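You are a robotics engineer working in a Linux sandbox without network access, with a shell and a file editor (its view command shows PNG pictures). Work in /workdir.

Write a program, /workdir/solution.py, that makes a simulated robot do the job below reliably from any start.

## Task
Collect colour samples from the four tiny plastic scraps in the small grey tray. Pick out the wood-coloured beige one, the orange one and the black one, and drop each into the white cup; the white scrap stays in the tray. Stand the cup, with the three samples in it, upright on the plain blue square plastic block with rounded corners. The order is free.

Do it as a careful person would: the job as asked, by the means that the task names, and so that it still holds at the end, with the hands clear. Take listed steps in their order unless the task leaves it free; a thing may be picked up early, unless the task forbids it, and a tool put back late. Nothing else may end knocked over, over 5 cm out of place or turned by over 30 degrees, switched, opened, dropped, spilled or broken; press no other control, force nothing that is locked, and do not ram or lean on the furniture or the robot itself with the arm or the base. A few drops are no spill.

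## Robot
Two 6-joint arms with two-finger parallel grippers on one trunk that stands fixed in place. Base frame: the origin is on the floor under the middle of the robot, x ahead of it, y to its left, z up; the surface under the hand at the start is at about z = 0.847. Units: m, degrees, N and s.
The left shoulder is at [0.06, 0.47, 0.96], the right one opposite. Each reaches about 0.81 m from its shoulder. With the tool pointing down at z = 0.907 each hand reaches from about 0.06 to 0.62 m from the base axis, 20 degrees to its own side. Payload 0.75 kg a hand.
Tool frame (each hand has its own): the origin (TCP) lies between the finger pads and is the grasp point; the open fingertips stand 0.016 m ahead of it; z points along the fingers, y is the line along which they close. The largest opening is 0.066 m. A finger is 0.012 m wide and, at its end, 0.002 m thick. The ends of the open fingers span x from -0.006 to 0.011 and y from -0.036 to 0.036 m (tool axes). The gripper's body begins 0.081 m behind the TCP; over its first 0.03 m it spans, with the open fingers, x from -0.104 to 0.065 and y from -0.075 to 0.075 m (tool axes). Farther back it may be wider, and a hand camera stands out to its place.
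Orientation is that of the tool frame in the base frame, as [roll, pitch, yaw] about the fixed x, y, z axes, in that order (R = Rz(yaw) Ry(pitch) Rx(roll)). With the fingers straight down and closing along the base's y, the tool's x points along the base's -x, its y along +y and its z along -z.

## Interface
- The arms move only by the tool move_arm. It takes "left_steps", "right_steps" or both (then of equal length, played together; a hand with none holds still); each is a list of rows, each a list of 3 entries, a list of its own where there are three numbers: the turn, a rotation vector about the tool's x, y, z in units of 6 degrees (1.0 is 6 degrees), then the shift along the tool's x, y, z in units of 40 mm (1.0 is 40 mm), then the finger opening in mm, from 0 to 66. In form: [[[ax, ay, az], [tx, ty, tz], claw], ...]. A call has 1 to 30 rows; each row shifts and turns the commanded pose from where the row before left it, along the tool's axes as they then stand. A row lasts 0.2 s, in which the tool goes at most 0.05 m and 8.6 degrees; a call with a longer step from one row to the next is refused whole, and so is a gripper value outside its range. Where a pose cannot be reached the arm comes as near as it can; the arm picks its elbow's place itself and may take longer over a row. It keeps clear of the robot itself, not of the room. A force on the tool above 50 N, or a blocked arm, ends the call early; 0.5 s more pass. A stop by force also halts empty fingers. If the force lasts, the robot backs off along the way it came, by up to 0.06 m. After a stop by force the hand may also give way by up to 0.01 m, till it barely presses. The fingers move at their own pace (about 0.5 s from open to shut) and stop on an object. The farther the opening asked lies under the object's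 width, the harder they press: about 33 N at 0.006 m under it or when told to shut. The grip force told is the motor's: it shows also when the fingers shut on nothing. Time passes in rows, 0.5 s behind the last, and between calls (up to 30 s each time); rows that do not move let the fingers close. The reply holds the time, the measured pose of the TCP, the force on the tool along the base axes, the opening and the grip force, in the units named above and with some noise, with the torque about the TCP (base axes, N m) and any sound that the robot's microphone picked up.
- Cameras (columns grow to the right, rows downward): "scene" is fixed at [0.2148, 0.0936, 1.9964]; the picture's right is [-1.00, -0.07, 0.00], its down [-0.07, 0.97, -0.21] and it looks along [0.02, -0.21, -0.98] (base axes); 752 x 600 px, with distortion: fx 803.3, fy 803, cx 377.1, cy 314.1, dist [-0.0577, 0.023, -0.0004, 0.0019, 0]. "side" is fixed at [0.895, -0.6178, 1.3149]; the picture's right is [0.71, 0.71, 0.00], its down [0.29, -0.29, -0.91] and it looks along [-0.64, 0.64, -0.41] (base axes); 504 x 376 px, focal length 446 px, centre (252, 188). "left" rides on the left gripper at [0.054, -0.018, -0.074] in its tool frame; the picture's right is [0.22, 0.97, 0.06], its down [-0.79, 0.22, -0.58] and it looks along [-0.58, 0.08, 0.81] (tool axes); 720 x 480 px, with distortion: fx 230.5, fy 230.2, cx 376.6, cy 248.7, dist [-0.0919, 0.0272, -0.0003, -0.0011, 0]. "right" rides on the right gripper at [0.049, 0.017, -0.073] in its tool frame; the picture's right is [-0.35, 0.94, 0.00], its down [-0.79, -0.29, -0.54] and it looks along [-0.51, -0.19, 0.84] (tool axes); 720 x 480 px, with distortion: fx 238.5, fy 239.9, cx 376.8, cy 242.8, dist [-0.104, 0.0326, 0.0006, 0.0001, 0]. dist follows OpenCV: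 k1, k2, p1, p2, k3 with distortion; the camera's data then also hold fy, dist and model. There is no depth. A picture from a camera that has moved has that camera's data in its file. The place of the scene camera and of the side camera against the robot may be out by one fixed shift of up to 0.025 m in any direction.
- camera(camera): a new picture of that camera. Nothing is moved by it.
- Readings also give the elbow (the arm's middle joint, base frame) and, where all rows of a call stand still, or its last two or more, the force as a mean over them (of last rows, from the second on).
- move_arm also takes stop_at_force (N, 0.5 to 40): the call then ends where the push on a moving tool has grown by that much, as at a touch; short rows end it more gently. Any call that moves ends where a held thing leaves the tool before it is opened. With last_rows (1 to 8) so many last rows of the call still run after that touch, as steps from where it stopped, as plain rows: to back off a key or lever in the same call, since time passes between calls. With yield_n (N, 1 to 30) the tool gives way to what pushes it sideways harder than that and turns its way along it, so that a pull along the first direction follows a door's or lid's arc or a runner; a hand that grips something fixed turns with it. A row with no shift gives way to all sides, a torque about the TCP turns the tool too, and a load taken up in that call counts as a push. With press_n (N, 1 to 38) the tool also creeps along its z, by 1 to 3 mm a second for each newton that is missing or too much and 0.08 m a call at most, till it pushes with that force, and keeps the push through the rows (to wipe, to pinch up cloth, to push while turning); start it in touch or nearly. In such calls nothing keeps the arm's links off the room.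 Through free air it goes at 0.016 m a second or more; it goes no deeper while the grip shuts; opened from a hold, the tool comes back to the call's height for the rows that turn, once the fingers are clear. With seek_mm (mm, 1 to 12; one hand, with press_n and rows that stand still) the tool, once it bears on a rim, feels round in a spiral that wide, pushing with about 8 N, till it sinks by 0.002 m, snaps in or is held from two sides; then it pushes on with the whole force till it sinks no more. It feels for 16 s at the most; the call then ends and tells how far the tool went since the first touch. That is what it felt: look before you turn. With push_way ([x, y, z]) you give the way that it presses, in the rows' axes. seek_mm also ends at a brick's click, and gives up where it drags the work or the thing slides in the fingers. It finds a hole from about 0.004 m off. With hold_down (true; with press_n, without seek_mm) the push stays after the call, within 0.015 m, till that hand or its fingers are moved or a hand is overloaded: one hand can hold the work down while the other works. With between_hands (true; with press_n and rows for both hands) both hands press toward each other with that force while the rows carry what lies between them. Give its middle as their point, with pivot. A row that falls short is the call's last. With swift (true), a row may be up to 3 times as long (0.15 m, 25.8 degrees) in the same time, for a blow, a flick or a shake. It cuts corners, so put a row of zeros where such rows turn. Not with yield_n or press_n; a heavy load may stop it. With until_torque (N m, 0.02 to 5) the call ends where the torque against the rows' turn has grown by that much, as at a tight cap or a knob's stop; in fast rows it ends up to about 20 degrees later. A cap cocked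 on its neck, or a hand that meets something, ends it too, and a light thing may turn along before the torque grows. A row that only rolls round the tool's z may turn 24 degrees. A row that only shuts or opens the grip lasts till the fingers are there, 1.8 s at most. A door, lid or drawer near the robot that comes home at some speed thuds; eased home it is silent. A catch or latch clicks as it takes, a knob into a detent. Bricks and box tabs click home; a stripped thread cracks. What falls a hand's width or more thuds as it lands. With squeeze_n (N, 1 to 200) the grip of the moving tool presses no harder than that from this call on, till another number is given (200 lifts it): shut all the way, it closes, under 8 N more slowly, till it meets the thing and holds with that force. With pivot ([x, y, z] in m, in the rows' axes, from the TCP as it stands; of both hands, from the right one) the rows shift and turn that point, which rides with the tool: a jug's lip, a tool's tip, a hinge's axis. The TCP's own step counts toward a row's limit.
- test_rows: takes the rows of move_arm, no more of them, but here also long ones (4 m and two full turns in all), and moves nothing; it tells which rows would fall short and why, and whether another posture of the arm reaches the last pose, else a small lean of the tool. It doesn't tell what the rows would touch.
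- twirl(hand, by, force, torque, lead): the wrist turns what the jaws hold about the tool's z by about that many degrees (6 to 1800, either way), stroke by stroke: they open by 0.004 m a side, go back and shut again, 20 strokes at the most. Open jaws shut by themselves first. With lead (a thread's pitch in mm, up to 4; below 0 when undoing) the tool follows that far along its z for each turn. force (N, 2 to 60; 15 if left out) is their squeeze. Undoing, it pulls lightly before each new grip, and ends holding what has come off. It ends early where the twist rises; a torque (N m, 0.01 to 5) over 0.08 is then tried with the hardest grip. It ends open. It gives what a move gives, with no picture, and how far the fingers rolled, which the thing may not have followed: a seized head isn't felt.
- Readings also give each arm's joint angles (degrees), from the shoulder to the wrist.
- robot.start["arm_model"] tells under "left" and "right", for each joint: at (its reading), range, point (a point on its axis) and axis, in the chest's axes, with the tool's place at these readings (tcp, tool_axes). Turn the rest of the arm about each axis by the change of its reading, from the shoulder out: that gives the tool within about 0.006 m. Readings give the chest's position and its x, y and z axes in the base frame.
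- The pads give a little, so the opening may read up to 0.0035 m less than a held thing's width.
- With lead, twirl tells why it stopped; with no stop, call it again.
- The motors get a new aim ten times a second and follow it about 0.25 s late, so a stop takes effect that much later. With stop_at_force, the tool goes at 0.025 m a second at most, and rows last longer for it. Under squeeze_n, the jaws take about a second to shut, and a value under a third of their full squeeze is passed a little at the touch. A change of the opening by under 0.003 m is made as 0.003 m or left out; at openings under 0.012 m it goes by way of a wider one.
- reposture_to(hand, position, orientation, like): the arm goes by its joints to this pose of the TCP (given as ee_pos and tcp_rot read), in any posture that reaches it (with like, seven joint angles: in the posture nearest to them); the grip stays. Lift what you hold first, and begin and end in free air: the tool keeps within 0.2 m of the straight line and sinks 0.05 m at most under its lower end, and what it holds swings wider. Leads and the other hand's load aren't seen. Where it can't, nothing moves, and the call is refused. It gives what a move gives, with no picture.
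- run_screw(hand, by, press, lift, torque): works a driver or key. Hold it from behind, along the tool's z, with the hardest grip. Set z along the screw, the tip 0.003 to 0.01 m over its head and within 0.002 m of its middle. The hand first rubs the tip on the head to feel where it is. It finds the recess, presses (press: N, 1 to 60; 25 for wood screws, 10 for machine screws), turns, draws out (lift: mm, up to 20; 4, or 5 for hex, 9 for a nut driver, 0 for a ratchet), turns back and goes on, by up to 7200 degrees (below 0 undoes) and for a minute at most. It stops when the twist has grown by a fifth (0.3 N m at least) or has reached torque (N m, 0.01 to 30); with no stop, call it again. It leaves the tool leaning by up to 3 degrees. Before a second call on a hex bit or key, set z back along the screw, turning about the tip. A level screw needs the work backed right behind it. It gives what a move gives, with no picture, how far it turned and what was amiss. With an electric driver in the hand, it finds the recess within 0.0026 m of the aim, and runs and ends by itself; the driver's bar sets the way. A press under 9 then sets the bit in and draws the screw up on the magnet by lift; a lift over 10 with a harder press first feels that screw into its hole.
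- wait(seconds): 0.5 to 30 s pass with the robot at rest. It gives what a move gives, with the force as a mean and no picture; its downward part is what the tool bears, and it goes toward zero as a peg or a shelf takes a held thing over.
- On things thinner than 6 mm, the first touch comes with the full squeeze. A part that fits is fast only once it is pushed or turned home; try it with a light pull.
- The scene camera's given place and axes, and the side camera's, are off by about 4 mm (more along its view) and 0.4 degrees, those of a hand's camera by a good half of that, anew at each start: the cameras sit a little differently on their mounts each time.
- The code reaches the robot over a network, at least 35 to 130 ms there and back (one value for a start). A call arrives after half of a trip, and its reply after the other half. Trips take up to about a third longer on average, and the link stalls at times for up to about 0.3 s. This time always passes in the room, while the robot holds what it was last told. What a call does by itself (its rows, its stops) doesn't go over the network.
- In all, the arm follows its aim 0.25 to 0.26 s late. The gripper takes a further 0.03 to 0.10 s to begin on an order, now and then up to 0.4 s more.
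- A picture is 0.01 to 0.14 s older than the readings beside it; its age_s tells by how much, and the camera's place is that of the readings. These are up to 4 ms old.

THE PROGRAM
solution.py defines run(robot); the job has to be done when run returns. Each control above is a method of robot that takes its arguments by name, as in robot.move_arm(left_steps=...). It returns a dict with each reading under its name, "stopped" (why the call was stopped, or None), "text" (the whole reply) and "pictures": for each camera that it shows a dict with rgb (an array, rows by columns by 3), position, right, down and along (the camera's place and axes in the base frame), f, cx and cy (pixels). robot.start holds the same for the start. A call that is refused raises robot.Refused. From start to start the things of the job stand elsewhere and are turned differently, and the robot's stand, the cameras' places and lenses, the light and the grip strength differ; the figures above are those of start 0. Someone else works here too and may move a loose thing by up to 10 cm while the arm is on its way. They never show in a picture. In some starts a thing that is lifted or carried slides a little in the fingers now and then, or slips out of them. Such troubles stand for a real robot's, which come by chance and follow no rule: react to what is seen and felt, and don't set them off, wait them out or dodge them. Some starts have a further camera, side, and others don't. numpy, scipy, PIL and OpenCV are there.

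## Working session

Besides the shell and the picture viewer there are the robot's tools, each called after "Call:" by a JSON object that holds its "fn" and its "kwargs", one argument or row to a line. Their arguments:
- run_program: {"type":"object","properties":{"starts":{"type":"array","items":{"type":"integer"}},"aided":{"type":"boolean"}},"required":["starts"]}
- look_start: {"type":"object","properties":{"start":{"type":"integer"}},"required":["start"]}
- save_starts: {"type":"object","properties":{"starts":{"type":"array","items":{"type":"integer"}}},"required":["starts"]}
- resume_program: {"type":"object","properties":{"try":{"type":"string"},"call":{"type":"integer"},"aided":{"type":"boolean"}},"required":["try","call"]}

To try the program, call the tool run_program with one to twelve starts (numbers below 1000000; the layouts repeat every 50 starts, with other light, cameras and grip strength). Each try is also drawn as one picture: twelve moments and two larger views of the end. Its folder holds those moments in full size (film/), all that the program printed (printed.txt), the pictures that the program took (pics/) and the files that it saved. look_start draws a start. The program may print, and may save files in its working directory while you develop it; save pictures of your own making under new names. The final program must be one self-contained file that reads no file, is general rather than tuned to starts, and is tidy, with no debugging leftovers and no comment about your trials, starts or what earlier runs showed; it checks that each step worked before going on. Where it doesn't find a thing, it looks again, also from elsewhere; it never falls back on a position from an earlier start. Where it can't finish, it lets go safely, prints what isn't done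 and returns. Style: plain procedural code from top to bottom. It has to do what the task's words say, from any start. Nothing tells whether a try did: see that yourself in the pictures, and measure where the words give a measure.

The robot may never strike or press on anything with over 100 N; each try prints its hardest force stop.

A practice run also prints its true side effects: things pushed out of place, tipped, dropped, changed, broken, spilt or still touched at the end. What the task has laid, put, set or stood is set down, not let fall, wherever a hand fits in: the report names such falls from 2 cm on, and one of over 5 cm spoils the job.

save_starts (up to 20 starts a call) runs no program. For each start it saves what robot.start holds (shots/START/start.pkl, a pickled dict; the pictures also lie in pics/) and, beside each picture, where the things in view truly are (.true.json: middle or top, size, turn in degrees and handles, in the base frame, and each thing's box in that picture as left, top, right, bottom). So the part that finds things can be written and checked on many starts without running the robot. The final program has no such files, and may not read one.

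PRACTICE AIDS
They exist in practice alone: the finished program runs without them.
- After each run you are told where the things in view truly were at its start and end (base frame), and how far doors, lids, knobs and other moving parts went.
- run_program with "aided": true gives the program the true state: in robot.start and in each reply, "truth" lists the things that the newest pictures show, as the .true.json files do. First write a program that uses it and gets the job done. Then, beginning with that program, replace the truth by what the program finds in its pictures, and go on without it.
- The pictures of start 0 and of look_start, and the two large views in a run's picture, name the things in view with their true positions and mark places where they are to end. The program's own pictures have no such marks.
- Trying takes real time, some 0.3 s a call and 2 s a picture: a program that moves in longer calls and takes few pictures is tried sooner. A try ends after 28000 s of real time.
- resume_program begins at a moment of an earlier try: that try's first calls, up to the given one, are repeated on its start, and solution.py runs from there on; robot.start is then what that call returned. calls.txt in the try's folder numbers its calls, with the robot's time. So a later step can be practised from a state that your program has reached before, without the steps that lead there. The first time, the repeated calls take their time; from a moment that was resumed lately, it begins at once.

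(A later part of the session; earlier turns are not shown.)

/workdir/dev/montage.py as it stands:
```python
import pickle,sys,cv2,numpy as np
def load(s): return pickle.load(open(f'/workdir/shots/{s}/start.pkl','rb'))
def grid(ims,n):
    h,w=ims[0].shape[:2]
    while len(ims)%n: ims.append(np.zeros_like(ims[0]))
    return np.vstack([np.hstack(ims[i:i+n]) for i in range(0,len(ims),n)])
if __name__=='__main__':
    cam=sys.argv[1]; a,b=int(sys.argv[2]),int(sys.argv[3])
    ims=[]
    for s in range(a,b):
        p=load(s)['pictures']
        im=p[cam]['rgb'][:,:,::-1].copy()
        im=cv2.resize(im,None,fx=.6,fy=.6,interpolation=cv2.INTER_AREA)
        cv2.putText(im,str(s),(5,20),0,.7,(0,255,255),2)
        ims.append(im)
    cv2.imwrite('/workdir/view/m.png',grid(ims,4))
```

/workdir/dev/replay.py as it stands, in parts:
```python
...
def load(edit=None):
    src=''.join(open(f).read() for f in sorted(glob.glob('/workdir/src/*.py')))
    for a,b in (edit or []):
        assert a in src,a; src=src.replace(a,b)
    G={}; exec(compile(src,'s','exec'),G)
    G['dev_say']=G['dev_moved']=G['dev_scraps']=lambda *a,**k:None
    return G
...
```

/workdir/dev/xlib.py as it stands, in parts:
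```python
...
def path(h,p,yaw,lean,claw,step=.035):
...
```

```bash
cd /workdir && cat src/j_find.py src/h_look.py src/d_things.py
```

```text
# ---------------------------------------------------------------- finding things

def nearest_arm(job, point):
    return min((job[hand] for hand in HANDS), key=lambda arm: np.linalg.norm(point - arm["shoulder"]))


def loaded_arm(job):
    return next((job[hand] for hand in HANDS if job[hand]["load"]), None)


def cheapest(plans):
    """The plan that costs least, with a little preference for the arm that is already out."""
    return min(plans, key=lambda plan: plan["cost"] + plan.get("later", 0) + 1.5 * plan["arm"]["parked"])


def look_towards(job, arm, point, short, height):
    """A picture with the hand some way short of a point on the bench."""
    distance = min(np.linalg.norm(point[:2] - arm["shoulder"][:2]) - short, 0.62)
    place = arm["shoulder"][:2] + distance * outward(arm, point)
    pose = np.r_[place, job["mean"][0] + height, heading(arm, point), 0, 0]
    travel(job, arm, at_height(pose, travel_height(job)))
    return look(job, arm["name"])


def search(job, kind):
    """Look for a thing with the scene camera, and with the hands' cameras from several places."""
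    last = known(job, kind)["foot"]
    spots = [np.array([x, y, last[2]]) for x in (0.38, 0.52) for y in np.linspace(-0.42, 0.3, 4)]
    for spot in [last] + sorted(spots, key=lambda spot: np.linalg.norm(spot - last)):
        park_arms(job)
        if locate(job, look(job, "scene"), kind):
            return
        if locate(job, look_towards(job, nearest_arm(job, spot), spot, 0.04, 0.19), kind):
            return
    raise Setback(f"the {kind} is not to be seen standing anywhere")


def survey(job):
    """Find everything anew. Gives the scene, with the tray and the cup masked."""
    park_arms(job)
    view = look(job, "scene")
    for kind in ("block", "cup", "tray"):
        if not locate(job, view, kind):
            search(job, kind)
    for kind in ("cup", "tray"):
        view["free"] = free_beside(corrected(view, job["mean"]), known(job, kind))
    return view


def first_look(job):
    job["first scene"] = survey(job)
    foot = known(job, "tray")["foot"]
    locate(job, look_towards(job, nearest_arm(job, foot), foot, 0.03, 0.13), "tray")


def close_in(job, kind, make_plan):
    """Go to where a plan wants to look at a thing; plan again if the thing has been moved.

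    Gives the plan, with the picture ("view") and where the plan took the thing to be ("origin").
    """
    for _ in range(4):
        before, plan = known(job, kind)["foot"], make_plan()
        travel(job, plan["arm"], plan["hover"])
        view = look(job, plan["arm"]["name"])
        if not locate(job, view, kind):
            search(job, kind)
        elif np.linalg.norm(known(job, kind)["foot"] - before) < 0.015:
            return dict(plan, view=view, origin=before)
    raise Setback(f"the {kind} does not show from close by")


def confirm(job, arm, kind):
    """Check with the hand's camera that a thing is still where it was."""
    before = known(job, kind)["foot"]
    require(locate(job, look(job, arm["name"]), kind), f"the {kind} does not show under the hand")
    require(np.linalg.norm(known(job, kind)["foot"] - before) < 0.006, f"the {kind} has moved")


def rim_of(thing):
    return to_room(thing, raised(ring(thing["kind"], thing["size"])[0][::2], thing["size"][2]))


def scraps_in(job, kind, aside=0.0):
    """Look down into the tray or the cup; gives the places of the scraps in it by colour."""
    def make_plan():
        return cheapest(plan_look(job, job[hand], rim_of(known(job, kind)), aside) for hand in HANDS)

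    view = close_in(job, kind, make_plan)["view"]
    found = find_scraps(corrected(view, job["mean"]), known(job, kind))
    dev_scraps(job, view, found, kind)  #DEV
    job["in " + kind] = {colour: to_room(known(job, kind), scrap["at"]) for colour, scrap in found.items()
                         if scrap["area"] > LEAST_AREA[colour]}
    return job["in " + kind]


def new_spots(before, view, height):
    """A level grid, and how much a spot of a scrap's size stands out at each cell as new."""
    view = dict(view, tone=view["tone"] - before["tone"], free=view["free"] * before["free"])
    grid, change, shown = plan_view(view, *WORK_AREA, height, 0.002)
    change = np.linalg.norm(change - np.median(change[shown], 0), axis=-1) * shown
    around = np.float32(np.abs(np.hypot(*np.mgrid[-17:18, -17:18]) - 13) < 4)
    nearby = cv2.filter2D(change, -1, around) / np.maximum(cv2.filter2D(np.float32(shown), -1, around), 1)
    return grid, ndimage.gaussian_filter(change, 1.2) - 3 * nearby


def find_stray(job):
    """Where a scrap has come to lie on the bench or the block, if the scene camera shows one."""
    view = corrected(survey(job), job["mean"])
    block, height = known(job, "block"), job["mean"][0] + SCRAP_HEIGHT / 2
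    grid, spots = new_spots(job["first scene"], view, height)
    route = np.linspace(known(job, "tray")["foot"][:2], known(job, "cup")["foot"][:2], 10)
    spots /= 1 + (np.linalg.norm(grid[..., None, :] - route, axis=-1).min(-1) / 0.2) ** 4
    best = np.unravel_index(spots.argmax(), spots.shape)
    dev_say("   stray", grid[best] * 1e3, round(spots[best], 2))  #DEV
    if spots[best] < 0.13:
        return None
    place = np.r_[grid[best], height]
    higher = place + (view["eye"] - place) * block["size"][2] / (view["eye"] - place)[2]
    return higher if edge_distance(block, to_thing(block, higher)) < 0 else place


def bare_spot(job):
    """A spot of bare bench with room for the cup, about half way from the cup to the tray."""
    view, step = corrected(survey(job), job["mean"]), 0.004
    middle = (known(job, "cup")["foot"] + known(job, "tray")["foot"])[:2] / 2
    grid, tone, shown = plan_view(view, middle - 0.12, middle + 0.12, job["mean"][0], step)
    spots, away = raised(grid, job["mean"][0]), np.linalg.norm(grid - middle, axis=-1)
    require(shown[away < 0.04].any(), "the bench between the cup and the tray does not show")
    odd = np.linalg.norm(tone - np.median(tone[shown & (away < 0.04)], 0), axis=-1) * shown
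    beside = {kind: edge_distance(known(job, kind), to_thing(known(job, kind), spots)) < 0.02 for kind in SHAPES}
    bare = ((ndimage.gaussian_filter(odd, 1) < 0.35) | beside["cup"]) & ~beside["tray"] & ~beside["block"]
    room = step * ndimage.distance_transform_edt(bare & (away < 0.1))
    best = (1000 * away + 5 * shortfall(room, 0.05)).argmin()
    dev_say("   bare spot", middle * 1e3, spots.reshape(-1, 3)[best] * 1e3, room.flat[best]); job["dbg"] = tone, bare, best  #DEV
    require(room.flat[best] > 0.04, "there is no room to stand the cup nearer")
    return spots.reshape(-1, 3)[best]


# ---------------------------------------------------------------- looking

def start_job(robot):
    mean, cov = first_belief()
    job = {"robot": robot, "mean": mean, "cov": cov, "seen": set(), "random": np.random.default_rng(0),
           "in tray": {}, "in cup": {}, "dropped": 0, "tries": dict.fromkeys(SAMPLES, 0)}
    job.update({hand: {"name": hand, "parked": False, "load": None, "looked from": np.zeros(6)} for hand in HANDS})
    take_readings(job, robot.start)
    for hand in HANDS:
        arm, view = job[hand], make_view(robot.start["pictures"][hand])
        arm["shoulder"] = np.add(robot.start["chest position"], robot.start["arm_model"][hand]["point"][1])
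        arm["aim"], arm["opening"] = pose_of(arm["tcp"], arm["axes"], 0), 0.02
        arm["camera"] = dict(view, eye=(view["eye"] - arm["tcp"]) @ arm["axes"], axes=view["axes"] @ arm["axes"])
        arm["mount"] = find_camera_mount(arm["camera"], arm["width"], np.zeros(6),
                                         np.diag(np.repeat([0.002, 0.004], 3) ** -2))[0]
    return job


def hanging_foot(job, arm):
    """Where the foot of the cup in a hand is."""
    pose = true_pose(job, arm)
    return pose[:3] + axes_of(pose) @ arm["cup foot"]


def find_hanging_cup(job, arm, view):
    """Measure how the cup has slid and swung in the fingers."""
    view, pose = corrected(view, job["mean"]), true_pose(job, arm)
    cup, information = {**view["cup"], "on block": True}, np.diag(np.repeat([0.005, 0.2], 3) ** -2)

    def model(values, like):
        seen, seen_like = (shifted(view, v[:3], v[3:], pose[:3]) for v in (values, like))
        return (seen,) + outline(cup, to_thing(cup, seen_like["eye"]))

    guesses = [np.r_[UP * slide, axes_of(pose)[:, 1] * swing] for slide in (0, 0.008) for swing in np.r_[-4:5] / 10]
    fits = [fit_edges(model, guess, np.zeros(6), information, (24, 18, 12, 8, 5, 3, 2)) for guess in guesses]
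    values, _, match, _ = max(fits, key=lambda fit: fit[2] * fit[3] - 0.01 * fit[0] @ information @ fit[0])
    job["dbg"] = fits, values, match, model  #DEV
    dev_say("   hanging", values * [1e3, 1e3, 1e3, 57, 57, 57], round(match, 2))  #DEV
    if match > 0.5:
        to_hand = turn(values[3:]) @ axes_of(pose)
        arm["cup foot"], arm["cup axis"] = (cup["foot"] - values[:3] - pose[:3]) @ to_hand, UP @ to_hand


def look(job, camera):
    view = dict(make_view(job["robot"].camera(camera=camera)["pictures"][camera]), name=camera)
    view["cup"] = known(job, "cup") if "cup" in job["seen"] else None
    for hand in HANDS:
        if job[hand]["load"] == "cup":
            view["cup"]["foot"] = hanging_foot(job, job[hand])
    if camera == "scene":
        return dict(view, pivot=view["eye"])
    arm, slot = job[camera], SLOTS[camera]
    arm["axes"] = view["axes"].T @ arm["camera"]["axes"]
    arm["tcp"] = view["eye"] - arm["axes"] @ arm["camera"]["eye"]
    moved = np.linalg.norm((read_pose(arm) - arm["looked from"]) / np.repeat([0.15, 0.6], 3))
    arm["looked from"] = read_pose(arm)
    job["cov"][slot, slot] += (np.repeat([0.003, 0.016], 3) * np.clip(moved, 0.35, 1)) ** 2
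    view = dict(view, eye=arm["camera"]["eye"], axes=arm["camera"]["axes"])
    view = shifted(view, arm["mount"][:3], arm["mount"][3:], view["eye"])
    mask_fingers(view, arm["width"])
    return dict(view, eye=arm["tcp"] + arm["axes"] @ view["eye"], axes=view["axes"] @ arm["axes"].T,
                pivot=arm["tcp"])


# ---------------------------------------------------------------- tray, cup and block

# A size is half the length, half the width and the height. The radii of the corners and of
# the top edge (lip) are shares of the half width; taper is the foot's width over the top's.
SHAPES = {
    "tray": {"size": (0.070, 0.045, 0.045), "corner": 0.215, "lip": 0.029, "taper": 1.0,
             "contrast": (0, 1, 0.3)},
    "cup": {"size": (0.0385, 0.0385, 0.075), "corner": 1.0, "lip": 0.043, "taper": 0.8,
            "contrast": (0.6, 1, 0)},
    "block": {"size": (0.055, 0.055, 0.030), "corner": 0.23, "lip": 0.04, "taper": 1.0,
              "contrast": (0, 0.6, 0)},
}
FLOOR = 0.004       # thickness of the tray's and the cup's floor
CUP_FLOOR = 0.74    # radius of the cup's floor over that of its rim


def ring(kind, size):
    """Points and outward normals round a thing's top, in its own frame."""
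    radius = SHAPES[kind]["corner"] * size[1]
    core = np.array(size[:2]) - radius
    signs = np.array([[1, 1], [-1, 1], [-1, -1], [1, -1], [1, 1]])
    bent, straight = (16, 0) if kind == "cup" else (3, 14)
    points, normals = [], []
    for k in range(4):
        angles = np.pi / 2 * (k + np.r_[(np.arange(bent) + 0.5) / bent, np.ones(straight)])
        share = np.r_[np.zeros(bent), (np.arange(straight) + 0.5) / max(straight, 1)][:, None]
        normals.append(np.stack([np.cos(angles), np.sin(angles)], -1))
        points.append(core * (signs[k] + share * (signs[k + 1] - signs[k])) + radius * normals[-1])
    return np.vstack(points), np.vstack(normals)


def to_room(thing, points):
    return points @ turn(UP * thing["yaw"]).T + thing["foot"]


def to_thing(thing, points):
    return (points - thing["foot"]) @ turn(UP * thing["yaw"])


def raised(points, height):
    return np.concatenate([points, np.full(points.shape[:-1] + (1,), height)], -1)


def outline(thing, eye):
    """The edges of a thing that show from an eye given in its own frame."""
    kind, shape = thing["kind"], SHAPES[thing["kind"]]
    flat, normals = ring(kind, thing["size"])
    usual, height = ring(kind, shape["size"])[0], shape["size"][2]
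    outward = raised(normals, 0.0)
    flare = (1 - shape["taper"]) * (eye[2] / height - 1)
    facing = ((eye[:2] - usual * (1 + flare)) * normals).sum(1) / max(eye[2] - height, 0.01)
    wall_shows = facing > 0
    lip = shape["lip"] * thing["size"][1]
    rim = raised(flat - lip * normals, thing["size"][2] - lip)
    across = unit(np.cross(np.cross(UP, outward), eye - rim))
    at_rim, at_foot = ((1, 0.2, 0), (0.5, -0.5, 0)) if thing["on block"] else (shape["contrast"], (0, 0.8, 0.2))
    parts = [(rim + lip * across, across, at_rim, ~wall_shows),
             (raised(flat * shape["taper"], 0.001), outward, at_foot, wall_shows)]
    if kind != "block":
        parts += [(rim + lip * across, across, (1, 0.3, 0), wall_shows),
                  (rim - lip * across, across, (-1, 0, 0), (facing > -0.15) | (kind == "tray"))]
    if kind == "cup":
        sight = usual * CUP_FLOOR + (eye[:2] - usual * CUP_FLOOR) * height / max(eye[2], height)
        parts.append((raised(flat * CUP_FLOOR, FLOOR), outward, (-1, 0, 0),
                      np.linalg.norm(sight, axis=1) < 0.85 * shape["size"][0]))
    points = np.vstack([points[shows] for points, _, _, shows in parts])
    beyond = points + 1e-3 * np.vstack([way[shows] for _, way, _, shows in parts])
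    contrast = np.vstack([np.tile(contrast, (shows.sum(), 1)) for _, _, contrast, shows in parts])
    return to_room(thing, points), to_room(thing, beyond), contrast
```

```bash
cd /workdir && cat src/k_run.py
```

```text
# ---------------------------------------------------------------- moving the cup

def take_cup(job, target):
    """Pinch the cup's wall so that it can be stood on a target; gives the arm."""
    plan = close_in(job, "cup", lambda: feasible(cheapest(plan_carry(job, job[hand], target) for hand in HANDS), "cup"))
    arm = plan["arm"]
    arm.update(opening=0.024, pinch=plan["pinch"])
    ease_to(job, arm, pinch_pose(known(job, "cup"), plan["pinch"], PINCH_DEPTH + 0.012), 0.005)
    confirm(job, arm, "cup")
    pose = pinch_pose(known(job, "cup"), plan["pinch"], 0)
    miss = ease_to(job, arm, pose, 0.003)
    require(np.linalg.norm(miss[:2]) < 0.008 and miss[2] < 0.008, "the fingers did not get astride the cup's wall")
    grip(job, arm, "cup", 7)
    pinched, to_hand = np.r_[pose[:2], arm["taken at"][2]], axes_of(arm["taken at"])
    arm["cup foot"], arm["cup axis"] = (known(job, "cup")["foot"] - pinched) @ to_hand, UP @ to_hand
    return arm


def leave_cup(job, arm):
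    """Let go of the cup. It may cling to a finger, so slide down its wall and see that it stays behind."""
    slot, pose = SLOTS["cup"][:2], true_pose(job, arm)
    job["mean"][slot] = hanging_foot(job, arm)[:2]
    job["cov"][slot, slot] += 0.006 ** 2
    release(job, arm, arm["width"] + 0.022)
    for depth in (0.007, 0.012, 0.016):
        ease_to(job, arm, drawn_back(pose, -depth), 0.003, way_back(pose))
        rise_to(job, arm, drawn_back(pose, 0.014))
        if locate(job, look(job, arm["name"]), "cup"):
            return
    raise Setback("the cup is not seen to stand free")


def set_down(job, arm, pose):
    """Lower the hand's load from above a pose until it stands, and let go."""
    ease_to(job, arm, moved_by(pose, UP * 0.012), 0.005)
    ease_to(job, arm, moved_by(pose, UP * -0.002), 0.002)
    if arm["load"] == "cup":
        leave_cup(job, arm)
    else:
        release(job, arm, arm["width"] + 0.01)


def put_back(job, arm):
    travel(job, arm, at_height(arm["taken at"], travel_height(job)))
    set_down(job, arm, arm["taken at"])


def carry_over(job, arm, target):
    """Bring the cup over a target; gives the pose for standing it there and the hand's picture."""
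    pose = feasible(plan_carry(job, arm, target, arm["pinch"]), "cup's place")["end"]
    travel(job, arm, at_height(pose, travel_height(job)))
    view = look(job, arm["name"])
    find_hanging_cup(job, arm, view)
    return pose, view


def carry_to_block(job, arm):
    for _ in range(3):
        target = top_of(known(job, "block"))
        pose, view = carry_over(job, arm, target)
        require(locate(job, view, "block") or locate(job, look(job, "scene"), "block"),
                "the block does not show under the cup")
        if np.linalg.norm(top_of(known(job, "block")) - target) < 0.015:
            return set_down(job, arm, standing_pose(arm, pose, top_of(known(job, "block"))))
    raise Setback("the block keeps moving")


def bring_cup_nearer(job, arm):
    """Stand the cup on the bench within the reach of an arm."""
    target = bare_spot(job)
    carrier = take_cup(job, target)
    set_down(job, carrier, standing_pose(carrier, carry_over(job, carrier, target)[0], target))
    require(reaches_cup(job, arm), "the cup is still out of reach")


# ---------------------------------------------------------------- collecting the samples

def reach_into_tray(job, arm, pose):
    """Bring the fingertips down to a pose in the tray, steering by the tray's rim."""
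    tray = known(job, "tray")
    spot, start = to_thing(tray, pose[:3]), top_of(tray)[2] + 0.03 - pose[2]
    travel(job, arm, drawn_back(pose, start))
    for rise, slack in ((start - 0.022, 0.005), (0.018, 0.005), (0, 0.0015)):
        found = locate(job, look(job, arm["name"]), "tray")
        shift = to_room(known(job, "tray"), spot) - pose[:3]
        require(found or rise < 0.02, "the tray does not show under the hand")
        require(np.linalg.norm(shift) < 0.02 and abs(known(job, "tray")["yaw"] - tray["yaw"]) < 0.1,
                "the tray has moved")
        miss = ease_to(job, arm, drawn_back(moved_by(pose, shift), rise), slack, way_back(pose))
    require(np.linalg.norm(miss) < 0.007, "the fingers did not get down into the tray")


def free_scrap(job, colour):
    """Draw a scrap out of a corner: one finger drags it while the other holds the tray back."""
    plan = cheapest(plan_freeing(job, job[hand], colour) for hand in HANDS)
    arm, pose = plan["arm"], plan["pose"]
    arm["opening"] = 0
    reach_into_tray(job, arm, pose)
    bear_down(job, arm)
    way = lower_finger(pose)
    for opening, shift in ((0.013, 0.008), (0.018, 0.0035), (0.023, 0.0035)):
        arm["opening"] = opening
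        drive(job, arm, [moved_by(arm["aim"], np.r_[way[:2] * shift, -np.clip(sag(arm) + 0.009, 0, 0.007)])])


def lift_scrap(job, plan, name):
    arm = plan["arm"]
    grip(job, arm, name, 12, -lower_finger(plan["pose"])[2] * (plan["opening"] / 2 - SCRAP_RADIUS))
    lifted = moved_by(arm["taken at"], UP * 0.03)
    go_through(job, arm, [lifted, drawn_back(lifted, 0.045)])
    return arm


def samples_in_tray(job):
    """The colours still to be fetched that show in the tray; looks again from the sides if need be."""
    for aside in (0, 0.035, -0.035):
        scraps = scraps_in(job, "tray", aside)
        wanted = [colour for colour in SAMPLES
                  if colour in scraps and (colour not in job["in cup"] or "white" in scraps)]
        if wanted or (job["dropped"] >= len(SAMPLES) and "white" in scraps):
            break
    return wanted


def take_from_tray(job):
    """Lift the sample that is easiest to get at; gives the arm, or None if there is none left."""
    for may_prepare in (True, True, True, False):
        plans = []
        for colour in samples_in_tray(job):
            others = dict(job["in tray"])
            scrap = others.pop(colour)
            plans += [dict(plan_pick(job, job[hand], scrap, others.values()), colour=colour) for hand in HANDS]
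        if not plans:
            return None
        delivery = {hand: delivery_cost(job, job[hand]) for hand in HANDS}
        plan = cheapest(dict(plan, later=delivery[plan["arm"]["name"]] + 8 * job["tries"][plan["colour"]])
                        for plan in plans)
        dev_say("  chose", plan["colour"], plan["arm"]["name"], round(plan["cost"], 1))  #DEV
        if may_prepare and plan["cost"] > 30 / (1 + job["tries"][plan["colour"]]):
            free_scrap(job, plan["colour"])
        elif may_prepare and not reaches_cup(job, plan["arm"]):
            bring_cup_nearer(job, plan["arm"])
        else:
            break
    job["tries"][plan["colour"]] += 1
    plan["arm"]["opening"] = plan["opening"]
    reach_into_tray(job, plan["arm"], plan["pose"])
    if job["tries"][plan["colour"]] > 1 or lower_finger(plan["pose"])[2] < -0.15:
        bear_down(job, plan["arm"])
    return lift_scrap(job, plan, plan["colour"] + " scrap")


def take_stray(job):
    """Lift a sample that has fallen beside the tray; gives the arm, or None if there is none."""
    place = find_stray(job)
    if place is None:
        return None
    patch = {"kind": "tray", "foot": place - UP * (FLOOR + SCRAP_HEIGHT / 2), "yaw": 0,
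             "size": np.array([0.03, 0.03, SCRAP_HEIGHT])}
    arm = cheapest(dict(plan_pick(job, job[hand], place, []), later=delivery_cost(job, job[hand]))
                   for hand in HANDS)["arm"]
    travel(job, arm, plan_look(job, arm, rim_of(patch), 0)["hover"])
    view = look(job, arm["name"])
    locate(job, view, min(SHAPES, key=lambda kind: np.linalg.norm(known(job, kind)["foot"] - place)))
    near = [scrap for colour, scrap in find_scraps(corrected(view, job["mean"]), patch).items()
            if scrap["area"] > LEAST_AREA[colour] / 2 and np.linalg.norm(scrap["at"][:2]) < 0.015]
    dev_say("   patch", [(round(s["area"]), s["at"] * 1e3) for s in near])  #DEV
    if near:
        place = to_room(patch, max(near, key=lambda scrap: scrap["area"])["at"])
    plan = plan_pick(job, arm, place, [])
    arm["opening"] = plan["opening"]
    travel(job, arm, drawn_back(plan["pose"], 0.1))
    miss = ease_to(job, arm, plan["pose"], 0.0015, way_back(plan["pose"]))
    require(np.linalg.norm(miss) < 0.007, "the fingers did not get down to the stray scrap")
    bear_down(job, arm)
    return lift_scrap(job, plan, "stray scrap")


def drop_in_cup(job, arm):
    opening = arm["width"] + 0.009
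    plan = close_in(job, "cup", lambda: feasible(plan_drop(job, arm, opening), "cup"))
    pose = moved_by(plan["pose"], known(job, "cup")["foot"] - plan["origin"])
    ease_to(job, arm, at_height(pose, top_of(known(job, "cup"))[2] + 0.014), 0.008)
    confirm(job, arm, "cup")
    miss = ease_to(job, arm, moved_by(plan["pose"], known(job, "cup")["foot"] - plan["origin"]), 0.004)
    require(np.linalg.norm(miss[:2]) < 0.012, "the fingers did not get into the cup")
    release(job, arm, opening)
    job["dropped"] += 1


def missing_samples(job):
    return [colour for colour in SAMPLES if colour not in job["in cup"]]


def check_cup(job):
    """Whether as many samples show in the cup as were dropped in; looks again from the sides if need be."""
    seen = {}
    for aside in (0, 0.025, -0.025):
        job["in cup"] = seen = {**seen, **scraps_in(job, "cup", aside)}
        if len(missing_samples(job)) <= max(len(SAMPLES) - job["dropped"], 0):
            return True
    return False


def collect_samples(job):
    while True:
        arm = loaded_arm(job) or take_from_tray(job)
        if not arm and (missing_samples(job) or job["dropped"] < len(SAMPLES)):
            arm = take_stray(job)
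        if not arm:
            return
        if reaches_cup(job, arm):
            drop_in_cup(job, arm)
            require(check_cup(job), "a sample does not show in the cup")
        else:
            put_back(job, arm)
            bring_cup_nearer(job, arm)


# ---------------------------------------------------------------- the job

def cup_is_on_block(job):
    return np.linalg.norm((known(job, "cup")["foot"] - known(job, "block")["foot"])[:2]) < 0.018


def stand_cup(job):
    if not cup_is_on_block(job):
        target = top_of(known(job, "block"))
        arm = cheapest(plan_carry(job, job[hand], target) for hand in HANDS)["arm"]
        if not locate(job, look_towards(job, arm, target, 0.03, 0.13), "block"):
            search(job, "block")
        carry_to_block(job, take_cup(job, top_of(known(job, "block"))))
    check_cup(job)
    survey(job)
    require(cup_is_on_block(job), "the cup is not on the middle of the block")


def clear_hands(job):
    if loaded_arm(job):
        put_back(job, loaded_arm(job))
    park_arms(job)


def attempt(job, step, count):
    """Do a step; after a setback, look at everything anew and do it again."""
    for tries in range(count):
        try:
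            if tries and step is not clear_hands:
                if loaded_arm(job) and loaded_arm(job)["load"] == "cup":
                    put_back(job, loaded_arm(job))
                survey(job)
            step(job)
            return True
        except (Setback, job["robot"].Refused) as trouble:
            print("Setback:", trouble)
            dev_say("SETBACK", trouble)  #DEV
            for hand in HANDS: job[hand]["parked"] or look(job, hand)  #DEV
    return False


def run(robot):
    job = start_job(robot)
    stood = False
    if attempt(job, first_look, 2):
        for _ in range(2):
            if not attempt(job, collect_samples, 7):
                attempt(job, clear_hands, 2)
            stood = attempt(job, stand_cup, 4)
            if not missing_samples(job):
                break
    clear = attempt(job, clear_hands, 3)
    undone = [f"the {colour} scrap is not seen in the cup" for colour in missing_samples(job)]
    undone += ["the white scrap is not seen in the tray"] * ("white" not in job["in tray"])
    undone += ["the cup does not stand on the block"] * (not stood) + ["the hands are not clear"] * (not clear)
    print("Not done: " + "; ".join(undone) if undone else "Done.")
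```

```bash
cd /workdir && python3 - <<'EOF'
import sys,cv2,glob
sys.path.insert(0,'dev')
from montage import grid
ims=[]
for s in (1037,1045):
    for c in ('scene','side','left','right'):
        f=f'runs/046_start{s}/pics/000_{c}.png'
        im=cv2.imread(f)
        if im is None: continue
        im=cv2.resize(im,(480,340)); cv2.putText(im,f'{s} {c}',(5,18),0,.6,(0,255,255),2); ims.append(im)
cv2.imwrite('view/m.png',grid(ims,4))
EOF
```

```text
(no output)
```

View /workdir/view/m.png

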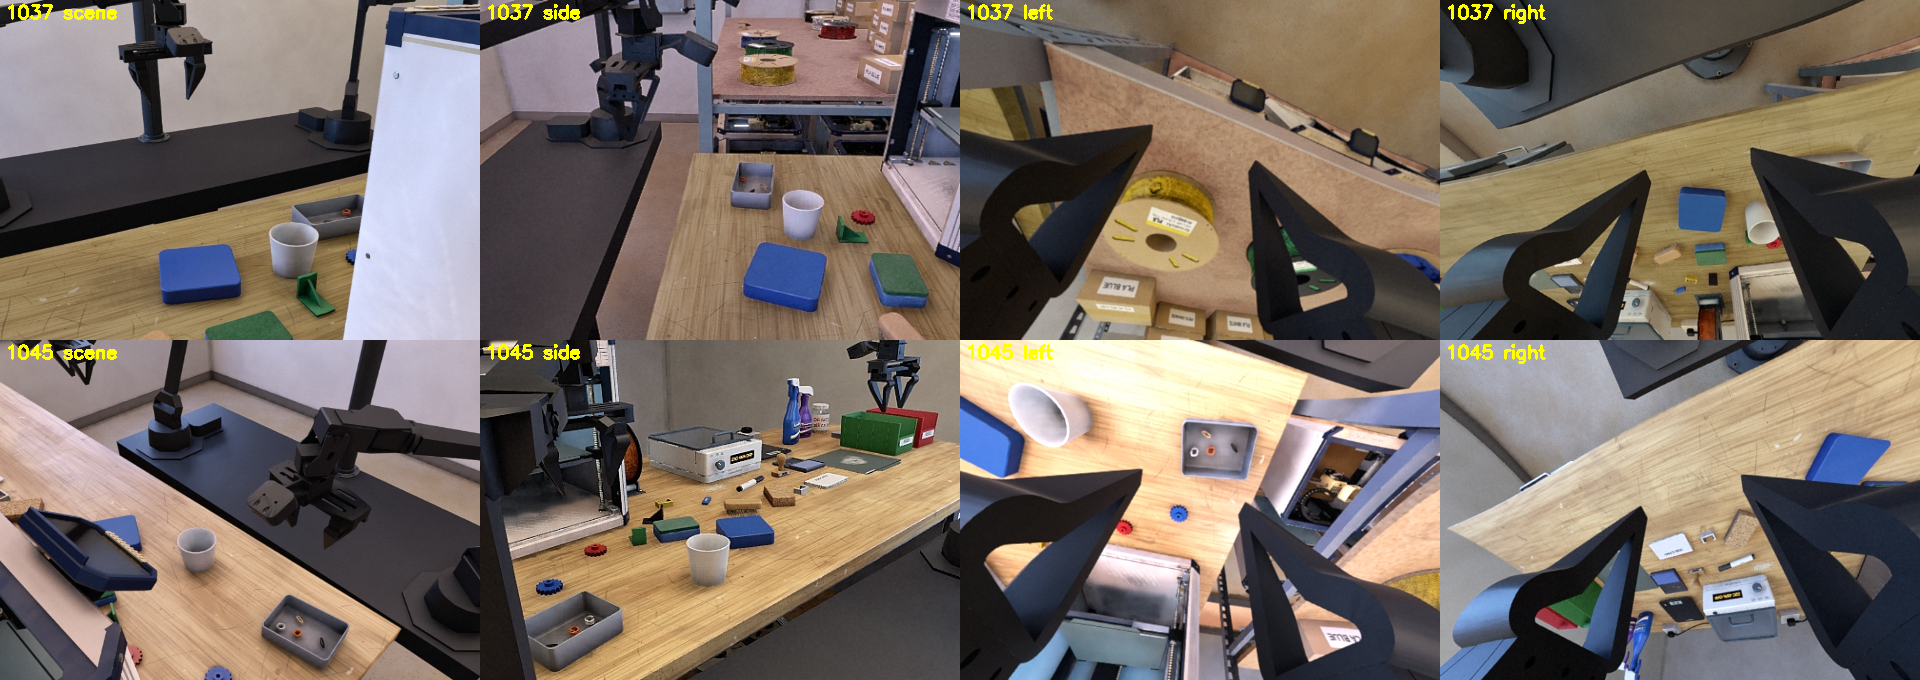

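Call:
{"fn": "save_starts", "kwargs": {
  "starts": [1037,1045,87,137,187,287,337,387]
}}

```text
shots/1037: start.pkl, pics/000_scene.true.json, pics/000_right.true.json, pics/000_left.true.json, pics/000_side.true.json
shots/1045: start.pkl, pics/000_scene.true.json, pics/000_right.true.json, pics/000_left.true.json, pics/000_side.true.json
shots/87: start.pkl, pics/000_scene.true.json, pics/000_right.true.json, pics/000_left.true.json, pics/000_side.true.json
shots/137: start.pkl, pics/000_scene.true.json, pics/000_right.true.json, pics/000_left.true.json, pics/000_side.true.json
shots/187: start.pkl, pics/000_scene.true.json, pics/000_right.true.json, pics/000_left.true.json, pics/000_side.true.json
shots/287: start.pkl, pics/000_scene.true.json, pics/000_right.true.json, pics/000_left.true.json, pics/000_side.true.json
shots/337: start.pkl, pics/000_scene.true.json, pics/000_right.true.json, pics/000_left.true.json, pics/000_side.true.json
shots/387: start.pkl, pics/000_scene.true.json, pics/000_right.true.json, pics/000_left.true.json, pics/000_side.true.json
```

```bash
cd /workdir && cat src/e_belief.py src/b_cam.py
```

```text
# ---------------------------------------------------------------- where things are

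# One Kalman filter holds the bench's height, each thing's place, turn and size, and how far
# each camera truly is from its reading (a shift and a turn; for a hand, about its TCP).
SLOTS = {name: np.arange(1 + 6 * k, 7 + 6 * k)
         for k, name in enumerate(("scene", "left", "right", "tray", "cup", "block"))}
WORK_AREA = (np.array([0.18, -0.66]), np.array([0.74, 0.56]))
WAYS = np.stack([np.cos(np.arange(24) * np.pi / 12), np.sin(np.arange(24) * np.pi / 12)], -1)


def first_belief():
    mean, cov = np.zeros(37), np.zeros((37, 37))
    mean[0], cov[0, 0] = 0.85, 0.007 ** 2
    hand = [0.005, 0.005, 0.003] + [0.045] * 3
    spreads = {"scene": [0.011] * 3 + [0.006] * 3, "left": hand, "right": hand,
               "tray": [1, 1, 3, 0.004, 0.003, 0.0023],
               "cup": [1, 1, 1e-3, 1e-5, 1e-5, 3e-4],
               "block": [1, 1, 3, 1e-4, 1e-4, 0.0013]}
    for name, slot in SLOTS.items():
        cov[slot, slot] = np.square(spreads[name])
    for kind, shape in SHAPES.items():
        slot = SLOTS[kind]
        mean[slot] = np.r_[0.4, 0, 0, shape["size"]]
        if kind != "tray":
            cov[np.ix_(slot[3:], slot[3:])] += 0.05 ** 2 * np.outer(shape["size"], shape["size"])
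    return mean, cov


def thing_from(job, kind, mean):
    values, block = mean[SLOTS[kind]], job["mean"][SLOTS["block"]]
    on_block = kind == "cup" and "block" in job["seen"] and np.linalg.norm(values[:2] - block[:2]) < block[3] + 0.01
    return {"kind": kind, "foot": np.r_[values[:2], mean[0] + on_block * block[5]], "yaw": values[2],
            "size": values[3:], "on block": on_block}


def known(job, kind):
    return thing_from(job, kind, job["mean"])


def top_of(thing):
    return thing["foot"] + UP * thing["size"][2]


def corrected(view, mean):
    error = mean[SLOTS[view["name"]]]
    return shifted(view, error[:3], error[3:], view["pivot"])


def plan_view(view, low, high, height, step):
    """A level grid of points, the picture's tones there, and where the picture shows them."""
    grid = np.stack(np.meshgrid(np.arange(low[0], high[0], step), np.arange(low[1], high[1], step),
                                indexing="ij"), -1)
    pixels = project(view, raised(grid, height))
    return grid, sample(view["tone"], pixels), sample(view["free"], pixels) > 0.999


def edge_maps(view, thing, low, high, height, step):
    """For 24 outward directions, how near each point of a level grid is to a fitting edge."""
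    grid, tone, shown = plan_view(view, low, high, height, step)
    kind = thing["kind"]
    shade = {"tray": 0.15, "cup": 0.6, "block": 0.0}[kind] * tone[..., 0] - (not thing["on block"]) * tone[..., 1]
    slope = np.stack(np.gradient(shade), -1) * ndimage.binary_erosion(shown)[..., None]
    size = np.linalg.norm(slope, axis=-1)
    maps = []
    for way in WAYS:
        match = np.maximum(-slope @ way / (size + 1e-6), 0) ** 6
        edge = np.float32(match * size / (size + (0.3 if kind == "block" else 0.1)))
        maps.append(cv2.blur(cv2.dilate(edge, np.ones((5, 5))), (3, 3)))
    return grid, np.array(maps)


def likely_places(view, thing, low, high, count):
    """Places and turns at which the picture has edges like those of a thing's silhouette."""
    step = 0.0025
    grid, edges = edge_maps(view, thing, low, high, top_of(thing)[2], step)
    if thing["kind"] != "cup":
        wall_shows = np.moveaxis((view["eye"][:2] - grid) @ WAYS.T, -1, 0) > 0
        edges = np.where(wall_shows, edge_maps(view, thing, low, high, thing["foot"][2], step)[1], edges)
    rows, columns = grid.shape[:2]
    edges = np.pad(edges, ((0, 0), (48, 48), (48, 48)))
    flat, normals = ring(thing["kind"], thing["size"])
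    yaws = np.radians(np.arange(0, {"tray": 180, "cup": 1, "block": 90}[thing["kind"]], 7.5))
    scores = np.zeros((len(yaws), rows, columns), np.float32)
    for score, yaw in zip(scores, yaws):
        cells = np.int32(np.round(flat @ turn(UP * yaw)[:2, :2].T / step)) + 48
        ways = np.int32(np.round((np.arctan2(normals[:, 1], normals[:, 0]) + yaw) * 12 / np.pi)) % 24
        for (i, j), way in zip(cells, ways):
            score += edges[way, i:i + rows, j:j + columns]
    places = []
    for _ in range(count):
        k, i, j = np.unravel_index(scores.argmax(), scores.shape)
        places.append(np.r_[grid[i, j], yaws[k]])
        scores[:, max(i - 5, 0):i + 6, max(j - 5, 0):j + 6] = 0
    return places


def colours(view, thing):
    """The tone of a thing's top, and of its rim, against the tone around it."""
    flat = ring(thing["kind"], thing["size"])[0]
    tones = []
    for scales in ((0.3, 0.5, 0.7), (0.96,), (1.3, 1.6, 1.9)):
        pixels = project(view, to_room(thing, raised(np.vstack([flat * s for s in scales]), thing["size"][2])))
        shown = sample(view["free"], pixels) > 0.999
        tones.append(np.median(sample(view["tone"], pixels)[shown], 0) if shown.any() else np.zeros(3))
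    return tones[0] - tones[2], tones[1] - tones[2]


def has_its_colour(view, thing):
    top, rim = colours(view, thing)
    if thing["kind"] == "block":
        return top[1] < -0.35 and top[2] < 0.25
    if thing["kind"] == "cup":
        return rim[0] > 0.05 and (rim[1] < 0 or thing["on block"])
    return top[0] < 0.25 and rim[1] < 0 and top[2] < 0.2


def fit_thing(job, view, kind, guess, freedom):
    """Fit a thing that may have moved by about so much; gives the belief that would follow."""
    slot = SLOTS[kind]
    used = np.r_[0, SLOTS[view["name"]], slot]
    cov = job["cov"].copy()
    cov[slot[:3], slot[:3]] += np.square([freedom, freedom, 0 if kind == "cup" else 10 * freedom])
    information = np.linalg.inv(cov[np.ix_(used, used)])

    def unpack(values):
        mean = job["mean"].copy()
        mean[used] = values
        return corrected(view, mean), thing_from(job, kind, mean)

    def model(values, like):
        (seen, thing), (seen_like, thing_like) = unpack(values), unpack(like)
        return (seen,) + outline(thing, to_thing(thing_like, seen_like["eye"]))

    reaches = (18, 12, 8, 6, 4, 3, 2) if view["name"] in ("left", "right") else (8, 6, 4, 3, 2, 2)
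    values, total, match, visible = fit_edges(model, guess[used], job["mean"][used], information, reaches)
    change = values - job["mean"][used]
    gain = cov[:, used] @ information
    rival = {"tray": "block", "block": "tray"}.get(kind)
    taken = rival in job["seen"] and np.linalg.norm(values[7:9] - job["mean"][SLOTS[rival][:2]]) < 0.06
    expected = kind in job["seen"] and freedom < 0.01
    recognised = visible > 0.15 if expected else visible > 0.35 and has_its_colour(*unpack(values))
    plausible = change @ information @ change < 30 and recognised and not taken
    return {"mean": job["mean"] + gain @ change,
            "cov": cov - gain @ (cov[np.ix_(used, used)] - np.linalg.inv(total)) @ gain.T,
            "dbg": (match, visible, change @ information @ change, *np.concatenate(colours(*unpack(values)))),  #DEV
            "score": (match - 0.3 * (1 - visible)) * plausible}


def free_beside(view, thing):
    """The part of a view that is still free with a thing in it."""
    flat = ring(thing["kind"], thing["size"] + 0.003)[0]
    hull = np.vstack([raised(flat, thing["size"][2]), raised(flat * SHAPES[thing["kind"]]["taper"], 0)])
    pixels = np.int32(np.clip(project(view, to_room(thing, hull)), -2000, 2000))
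    return cv2.fillConvexPoly(view["free"].copy(), cv2.convexHull(pixels), 0)


def locate(job, view, kind):
    """Find a thing in a view, where it was or anywhere else, and update the belief."""
    slot = SLOTS[kind]
    if kind == "block" and view["cup"]:
        view = dict(view, free=free_beside(corrected(view, job["mean"]), view["cup"]))
    fits = [fit_thing(job, view, kind, job["mean"], 0.0007)] if kind in job["seen"] else []
    if not fits or fits[0]["score"] < 0.75:
        low, high = WORK_AREA
        if view["name"] in ("left", "right"):
            low, high = view["eye"][:2] - 0.28, view["eye"][:2] + 0.28
        period = np.pi if kind == "tray" else np.pi / 2
        thing = dict(known(job, kind), **{"foot": UP * job["mean"][0], "on block": False})
        places = likely_places(corrected(view, job["mean"]), thing, low, high, 4)
        if kind == "cup" and "block" in job["seen"]:
            top = top_of(known(job, "block"))
            thing.update({"foot": top, "on block": True})
            places += likely_places(corrected(view, job["mean"]), thing, top[:2] - 0.06, top[:2] + 0.06, 1)
        loose = []
        for place in places:
            guess = job["mean"].copy()
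            place[2] -= period * np.round((place[2] - guess[slot[2]]) / period)
            guess[slot[:3]] = place
            loose.append(fit_thing(job, view, kind, guess, 0.1))
        moved = max(loose, key=lambda fit: fit["score"])
        job["dbg"] = loose  #DEV
        fits += [fit_thing(job, view, kind, moved["mean"], 0.0007), dict(moved, score=moved["score"] - 0.06)]
    best = max(fits, key=lambda fit: fit["score"])
    dev_located(job, view, kind, fits, best)  #DEV
    unmoved = kind in job["seen"] and np.abs(best["mean"] - job["mean"])[slot[:2]].max() < 0.005
    if best["score"] < (0.42 if unmoved else 0.5 if kind == "cup" else 0.6):
        return False
    job["mean"], job["cov"] = best["mean"], (best["cov"] + best["cov"].T) / 2
    job["seen"].add(kind)
    return True


# ---------------------------------------------------------------- pictures

def turn(rotvec):
    return Rotation.from_rotvec(rotvec).as_matrix()


def unit(v):
    return v / np.maximum(np.linalg.norm(v, axis=-1, keepdims=True), 1e-12)


def make_view(picture):
    """A picture with its camera and its tones: log brightness, warmth and greenness."""
    rgb = np.asarray(picture["rgb"], np.float32)
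    red, green, blue = cv2.split(np.log(cv2.GaussianBlur(rgb, (0, 0), 0.7) + 10))
    axes = np.array([picture["right"], picture["down"], picture["along"]], float)
    return {"tone": cv2.merge([(red + green + blue) / 3, red - blue, green - (red + blue) / 2]),
            "free": np.ones(rgb.shape[:2], np.float32),
            "eye": np.array(picture["position"], float),
            "axes": Rotation.from_matrix(axes).as_matrix(),
            "focal": np.array([picture["f"], picture.get("fy", picture["f"])], float),
            "centre": np.array([picture["cx"], picture["cy"]], float),
            "dist": np.array(picture.get("dist", np.zeros(5)), float)}


def distort(view, x, y):
    k1, k2, p1, p2, k3 = view["dist"]
    x, y = np.clip(x, -30, 30), np.clip(y, -30, 30)
    r2 = np.minimum(x * x + y * y, 9.0)
    gain = 1 + r2 * (k1 + r2 * (k2 + r2 * k3)) + 2 * (p1 * y + p2 * x)
    return np.stack([x * gain + p2 * r2, y * gain + p1 * r2], -1)


def project(view, points):
    q = (points - view["eye"]) @ view["axes"].T
    depth = np.maximum(q[..., 2], 1e-4)
    return distort(view, q[..., 0] / depth, q[..., 1] / depth) * view["focal"] + view["centre"]


def sample(image, pixels):
    grid = np.float32(pixels).reshape(len(pixels), -1, 2)
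    return cv2.remap(image, grid, None, cv2.INTER_LINEAR).reshape(pixels.shape[:-1] + image.shape[2:])


def shifted(view, shift, rotvec, pivot):
    """The view with its camera turned about the pivot and then shifted."""
    rot = turn(rotvec)
    return dict(view, eye=pivot + rot @ (view["eye"] - pivot) + shift, axes=view["axes"] @ rot.T)


def edge_strength(view, pixels, normals, contrast, offsets):
    """How well the tone steps across the normals suit the expected contrast, from 0 to 1.

    A contrast is three weights: brighter inside, cooler inside, and any step in brightness.
    """
    line = pixels[:, None] + offsets[:, None] * normals[:, None]
    inside, outside = line - normals[:, None], line + normals[:, None]
    step = sample(view["tone"], inside) - sample(view["tone"], outside)
    clear = np.minimum(sample(view["free"], inside), sample(view["free"], outside)) > 0.999
    raw = (contrast[:, :1] * step[..., 0] - contrast[:, 1:2] * step[..., 1]
           + contrast[:, 2:] * np.abs(step[..., 0]))
    raw = np.maximum(raw, 0) * clear
    return raw / (raw + 0.15)


def fit_edges(model, guess, mean, information, reaches):
    """Pull a model's outline onto the picture's edges, against a Gaussian prior.

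    model(values, like) gives the view, the outline's points, points 1 mm outside them and
    their contrasts; like fixes which points are visible. Gives the values, their information,
    the share of the visible outline that lies on edges and the share that is visible.
    """
    values = np.array(guess, float)
    for reach in reaches:
        view, points, beyond, contrast = model(values, values)
        pixels = project(view, points)
        normals = unit(project(view, beyond) - pixels)
        blur = np.maximum(0.55 * np.linalg.norm(project(view, beyond) - pixels, axis=1), 1)
        offsets = np.linspace(-reach, reach, 4 * int(np.ceil(reach)) + 1)
        strength = edge_strength(view, pixels, normals, contrast, offsets)
        votes = ndimage.uniform_filter1d(strength, 3, axis=0) * np.exp(-0.5 * (offsets / reach) ** 2)
        peak = votes.argmax(1)
        near = np.abs(offsets - offsets[peak][:, None]) < 1.3
        best = (strength * near).max(1)
        pull = np.maximum(strength - 0.75 * best[:, None], 0) * near + 1e-9
        gap = pull @ offsets / pull.sum(1)
        slopes = []
        for nudge in np.eye(len(values)) * 1e-5:
            moved = project(*model(values + nudge, values)[:2])
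            slopes.append(((moved - pixels) * normals).sum(1) / 1e-5)
        slopes = np.array(slopes).T
        visible = sample(view["free"], pixels) > 0.999
        change = np.zeros(len(values))
        for scale in (reach, reach / 2, reach / 3, reach / 4):
            miss = (gap - slopes @ change) / np.maximum(scale, 0.6 * blur)
            weight = 0.6 * np.minimum(best, 0.5) * visible / (blur * (1 + miss ** 2)) ** 2
            total = information + slopes.T @ (slopes * weight[:, None])
            change = np.linalg.solve(total, slopes.T @ (weight * gap) + information @ (mean - values))
        values += change
    on_edge = visible & (np.abs(gap - slopes @ change) < blur) & (best > 0.25)
    return values, total, on_edge.sum() / max(visible.sum(), 1), visible.mean()
```

```bash
cd /workdir && ls shots | wc -l && cat > dev/startpos.py <<'EOF'
import pickle,glob,numpy as np,json,os
rows=[]
for d in glob.glob('/workdir/shots/*'):
    s=pickle.load(open(d+'/start.pkl','rb'))
    rows.append((int(d.split('/')[-1]),np.array(s['left_ee_pos']),s['left_tcp_rot'][2],np.array(s['right_ee_pos']),s['right_tcp_rot'][2]))
rows.sort(key=lambda r:-r[1][1])
print(len(rows))
for r in rows[:16]: print(r[0],r[0]%50,r[1],r[2],r[3],r[4])
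print('right extremes')
rows.sort(key=lambda r:r[3][1])
for r in rows[:5]: print(r[0],r[0]%50,r[1],r[2],r[3],r[4])
L=np.array([r[1] for r in rows]);R=np.array([r[3] for r in rows])
print(L.min(0),L.max(0),R.min(0),R.max(0))
print(np.percentile(L[:,1],[5,25,50,75,95]))
for r in sorted(rows):
    if r[0]%50==37: print(r)
EOF
python3 dev/startpos.py; ls runs | grep -E "start(37|87|137|187|237|287|337)$"
```

```text
78
78
87 37 [0.3133 0.7304 1.0967] -179.7 [ 0.2674 -0.1131  1.1221] 179.9
1037 37 [0.3141 0.7296 1.0965] -179.7 [ 0.265  -0.1195  1.1009] 180.0
387 37 [0.3124 0.727  1.0917] 180.0 [ 0.2787 -0.0809  1.1209] -179.9
26 26 [0.2487 0.6611 1.103 ] 180.0 [ 0.2803 -0.0765  1.1042] -180.0
10 10 [0.3961 0.4706 1.0998] 179.9 [ 0.3186 -0.2712  1.1041] 180.0
69 19 [0.3967 0.4705 1.1075] 179.9 [ 0.3621 -0.3476  1.1114] 180.0
48 48 [0.3002 0.4705 1.1578] 179.9 [ 0.2564 -0.3304  1.1792] -179.9
119 19 [0.3965 0.4705 1.1081] 179.9 [ 0.328  -0.2604  1.1114] -179.9
118 18 [0.3961 0.4705 1.1049] 180.0 [ 0.318  -0.3286  1.11  ] -179.9
72 22 [0.3965 0.4704 1.1325] -180.0 [ 0.2774 -0.2207  1.1387] -180.0
18 18 [0.3961 0.4704 1.1041] -180.0 [ 0.3138 -0.375   1.1095] 180.0
68 18 [0.3967 0.4702 1.1358] 179.9 [ 0.3521 -0.4018  1.1409] -180.0
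19 19 [0.3003 0.4702 1.1568] 179.9 [ 0.3147 -0.2763  1.1622] 180.0
22 22 [0.3004 0.4701 1.1568] 179.8 [ 0.2998 -0.2916  1.1738] -179.9
4 4 [0.3002 0.4699 1.157 ] 179.7 [ 0.3171 -0.2731  1.1468] 179.9
0 0 [0.3964 0.4696 1.1032] -179.9 [ 0.3549 -0.3919  1.1074] -179.9
right extremes
27 27 [0.3546 0.4101 1.1233] -180.0 [ 0.3002 -0.4704  1.1572] -179.9
127 27 [0.3265 0.4363 1.1232] 180.0 [ 0.3003 -0.4703  1.1571] -179.9
77 27 [0.3458 0.3613 1.1232] 180.0 [ 0.3001 -0.4703  1.1572] -179.9
84 34 [0.3363 0.3885 1.1141] -179.9 [ 0.2996 -0.4699  1.1572] -179.9
45 45 [0.331  0.3313 1.123 ] -180.0 [ 0.2999 -0.4699  1.1575] 180.0
[0.2487 0.0389 1.0917] [0.3967 0.7304 1.1578] [ 0.2564 -0.4704  1.0963] [ 0.3749 -0.0369  1.1792]
[0.060415 0.1157   0.17285  0.4047   0.499175]
(37, array([0.3112, 0.1699, 1.1003]), -180.0, array([ 0.2745, -0.0946,  1.1002]), 180.0)
(87, array([0.3133, 0.7304, 1.0967]), -179.7, array([ 0.2674, -0.1131,  1.1221]), 179.9)
(137, array([0.3135, 0.1653, 1.1004]), 180.0, array([ 0.2718, -0.1021,  1.1007]), 179.9)
(187, array([0.2596, 0.1303, 1.1004]), -180.0, array([ 0.2628, -0.1233,  1.1008]), 179.9)
(287, array([0.3119, 0.1672, 1.1003]), -180.0, array([ 0.2629, -0.1228,  1.1294]), 179.9)
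(337, array([0.2721, 0.1018, 1.0999]), 180.0, array([ 0.2776, -0.0851,  1.1211]), -180.0)
(387, array([0.3124, 0.727 , 1.0917]), 180.0, array([ 0.2787, -0.0809,  1.1209]), -179.9)
(1037, array([0.3141, 0.7296, 1.0965]), -179.7, array([ 0.265 , -0.1195,  1.1009]), 180.0)
019_start37
```

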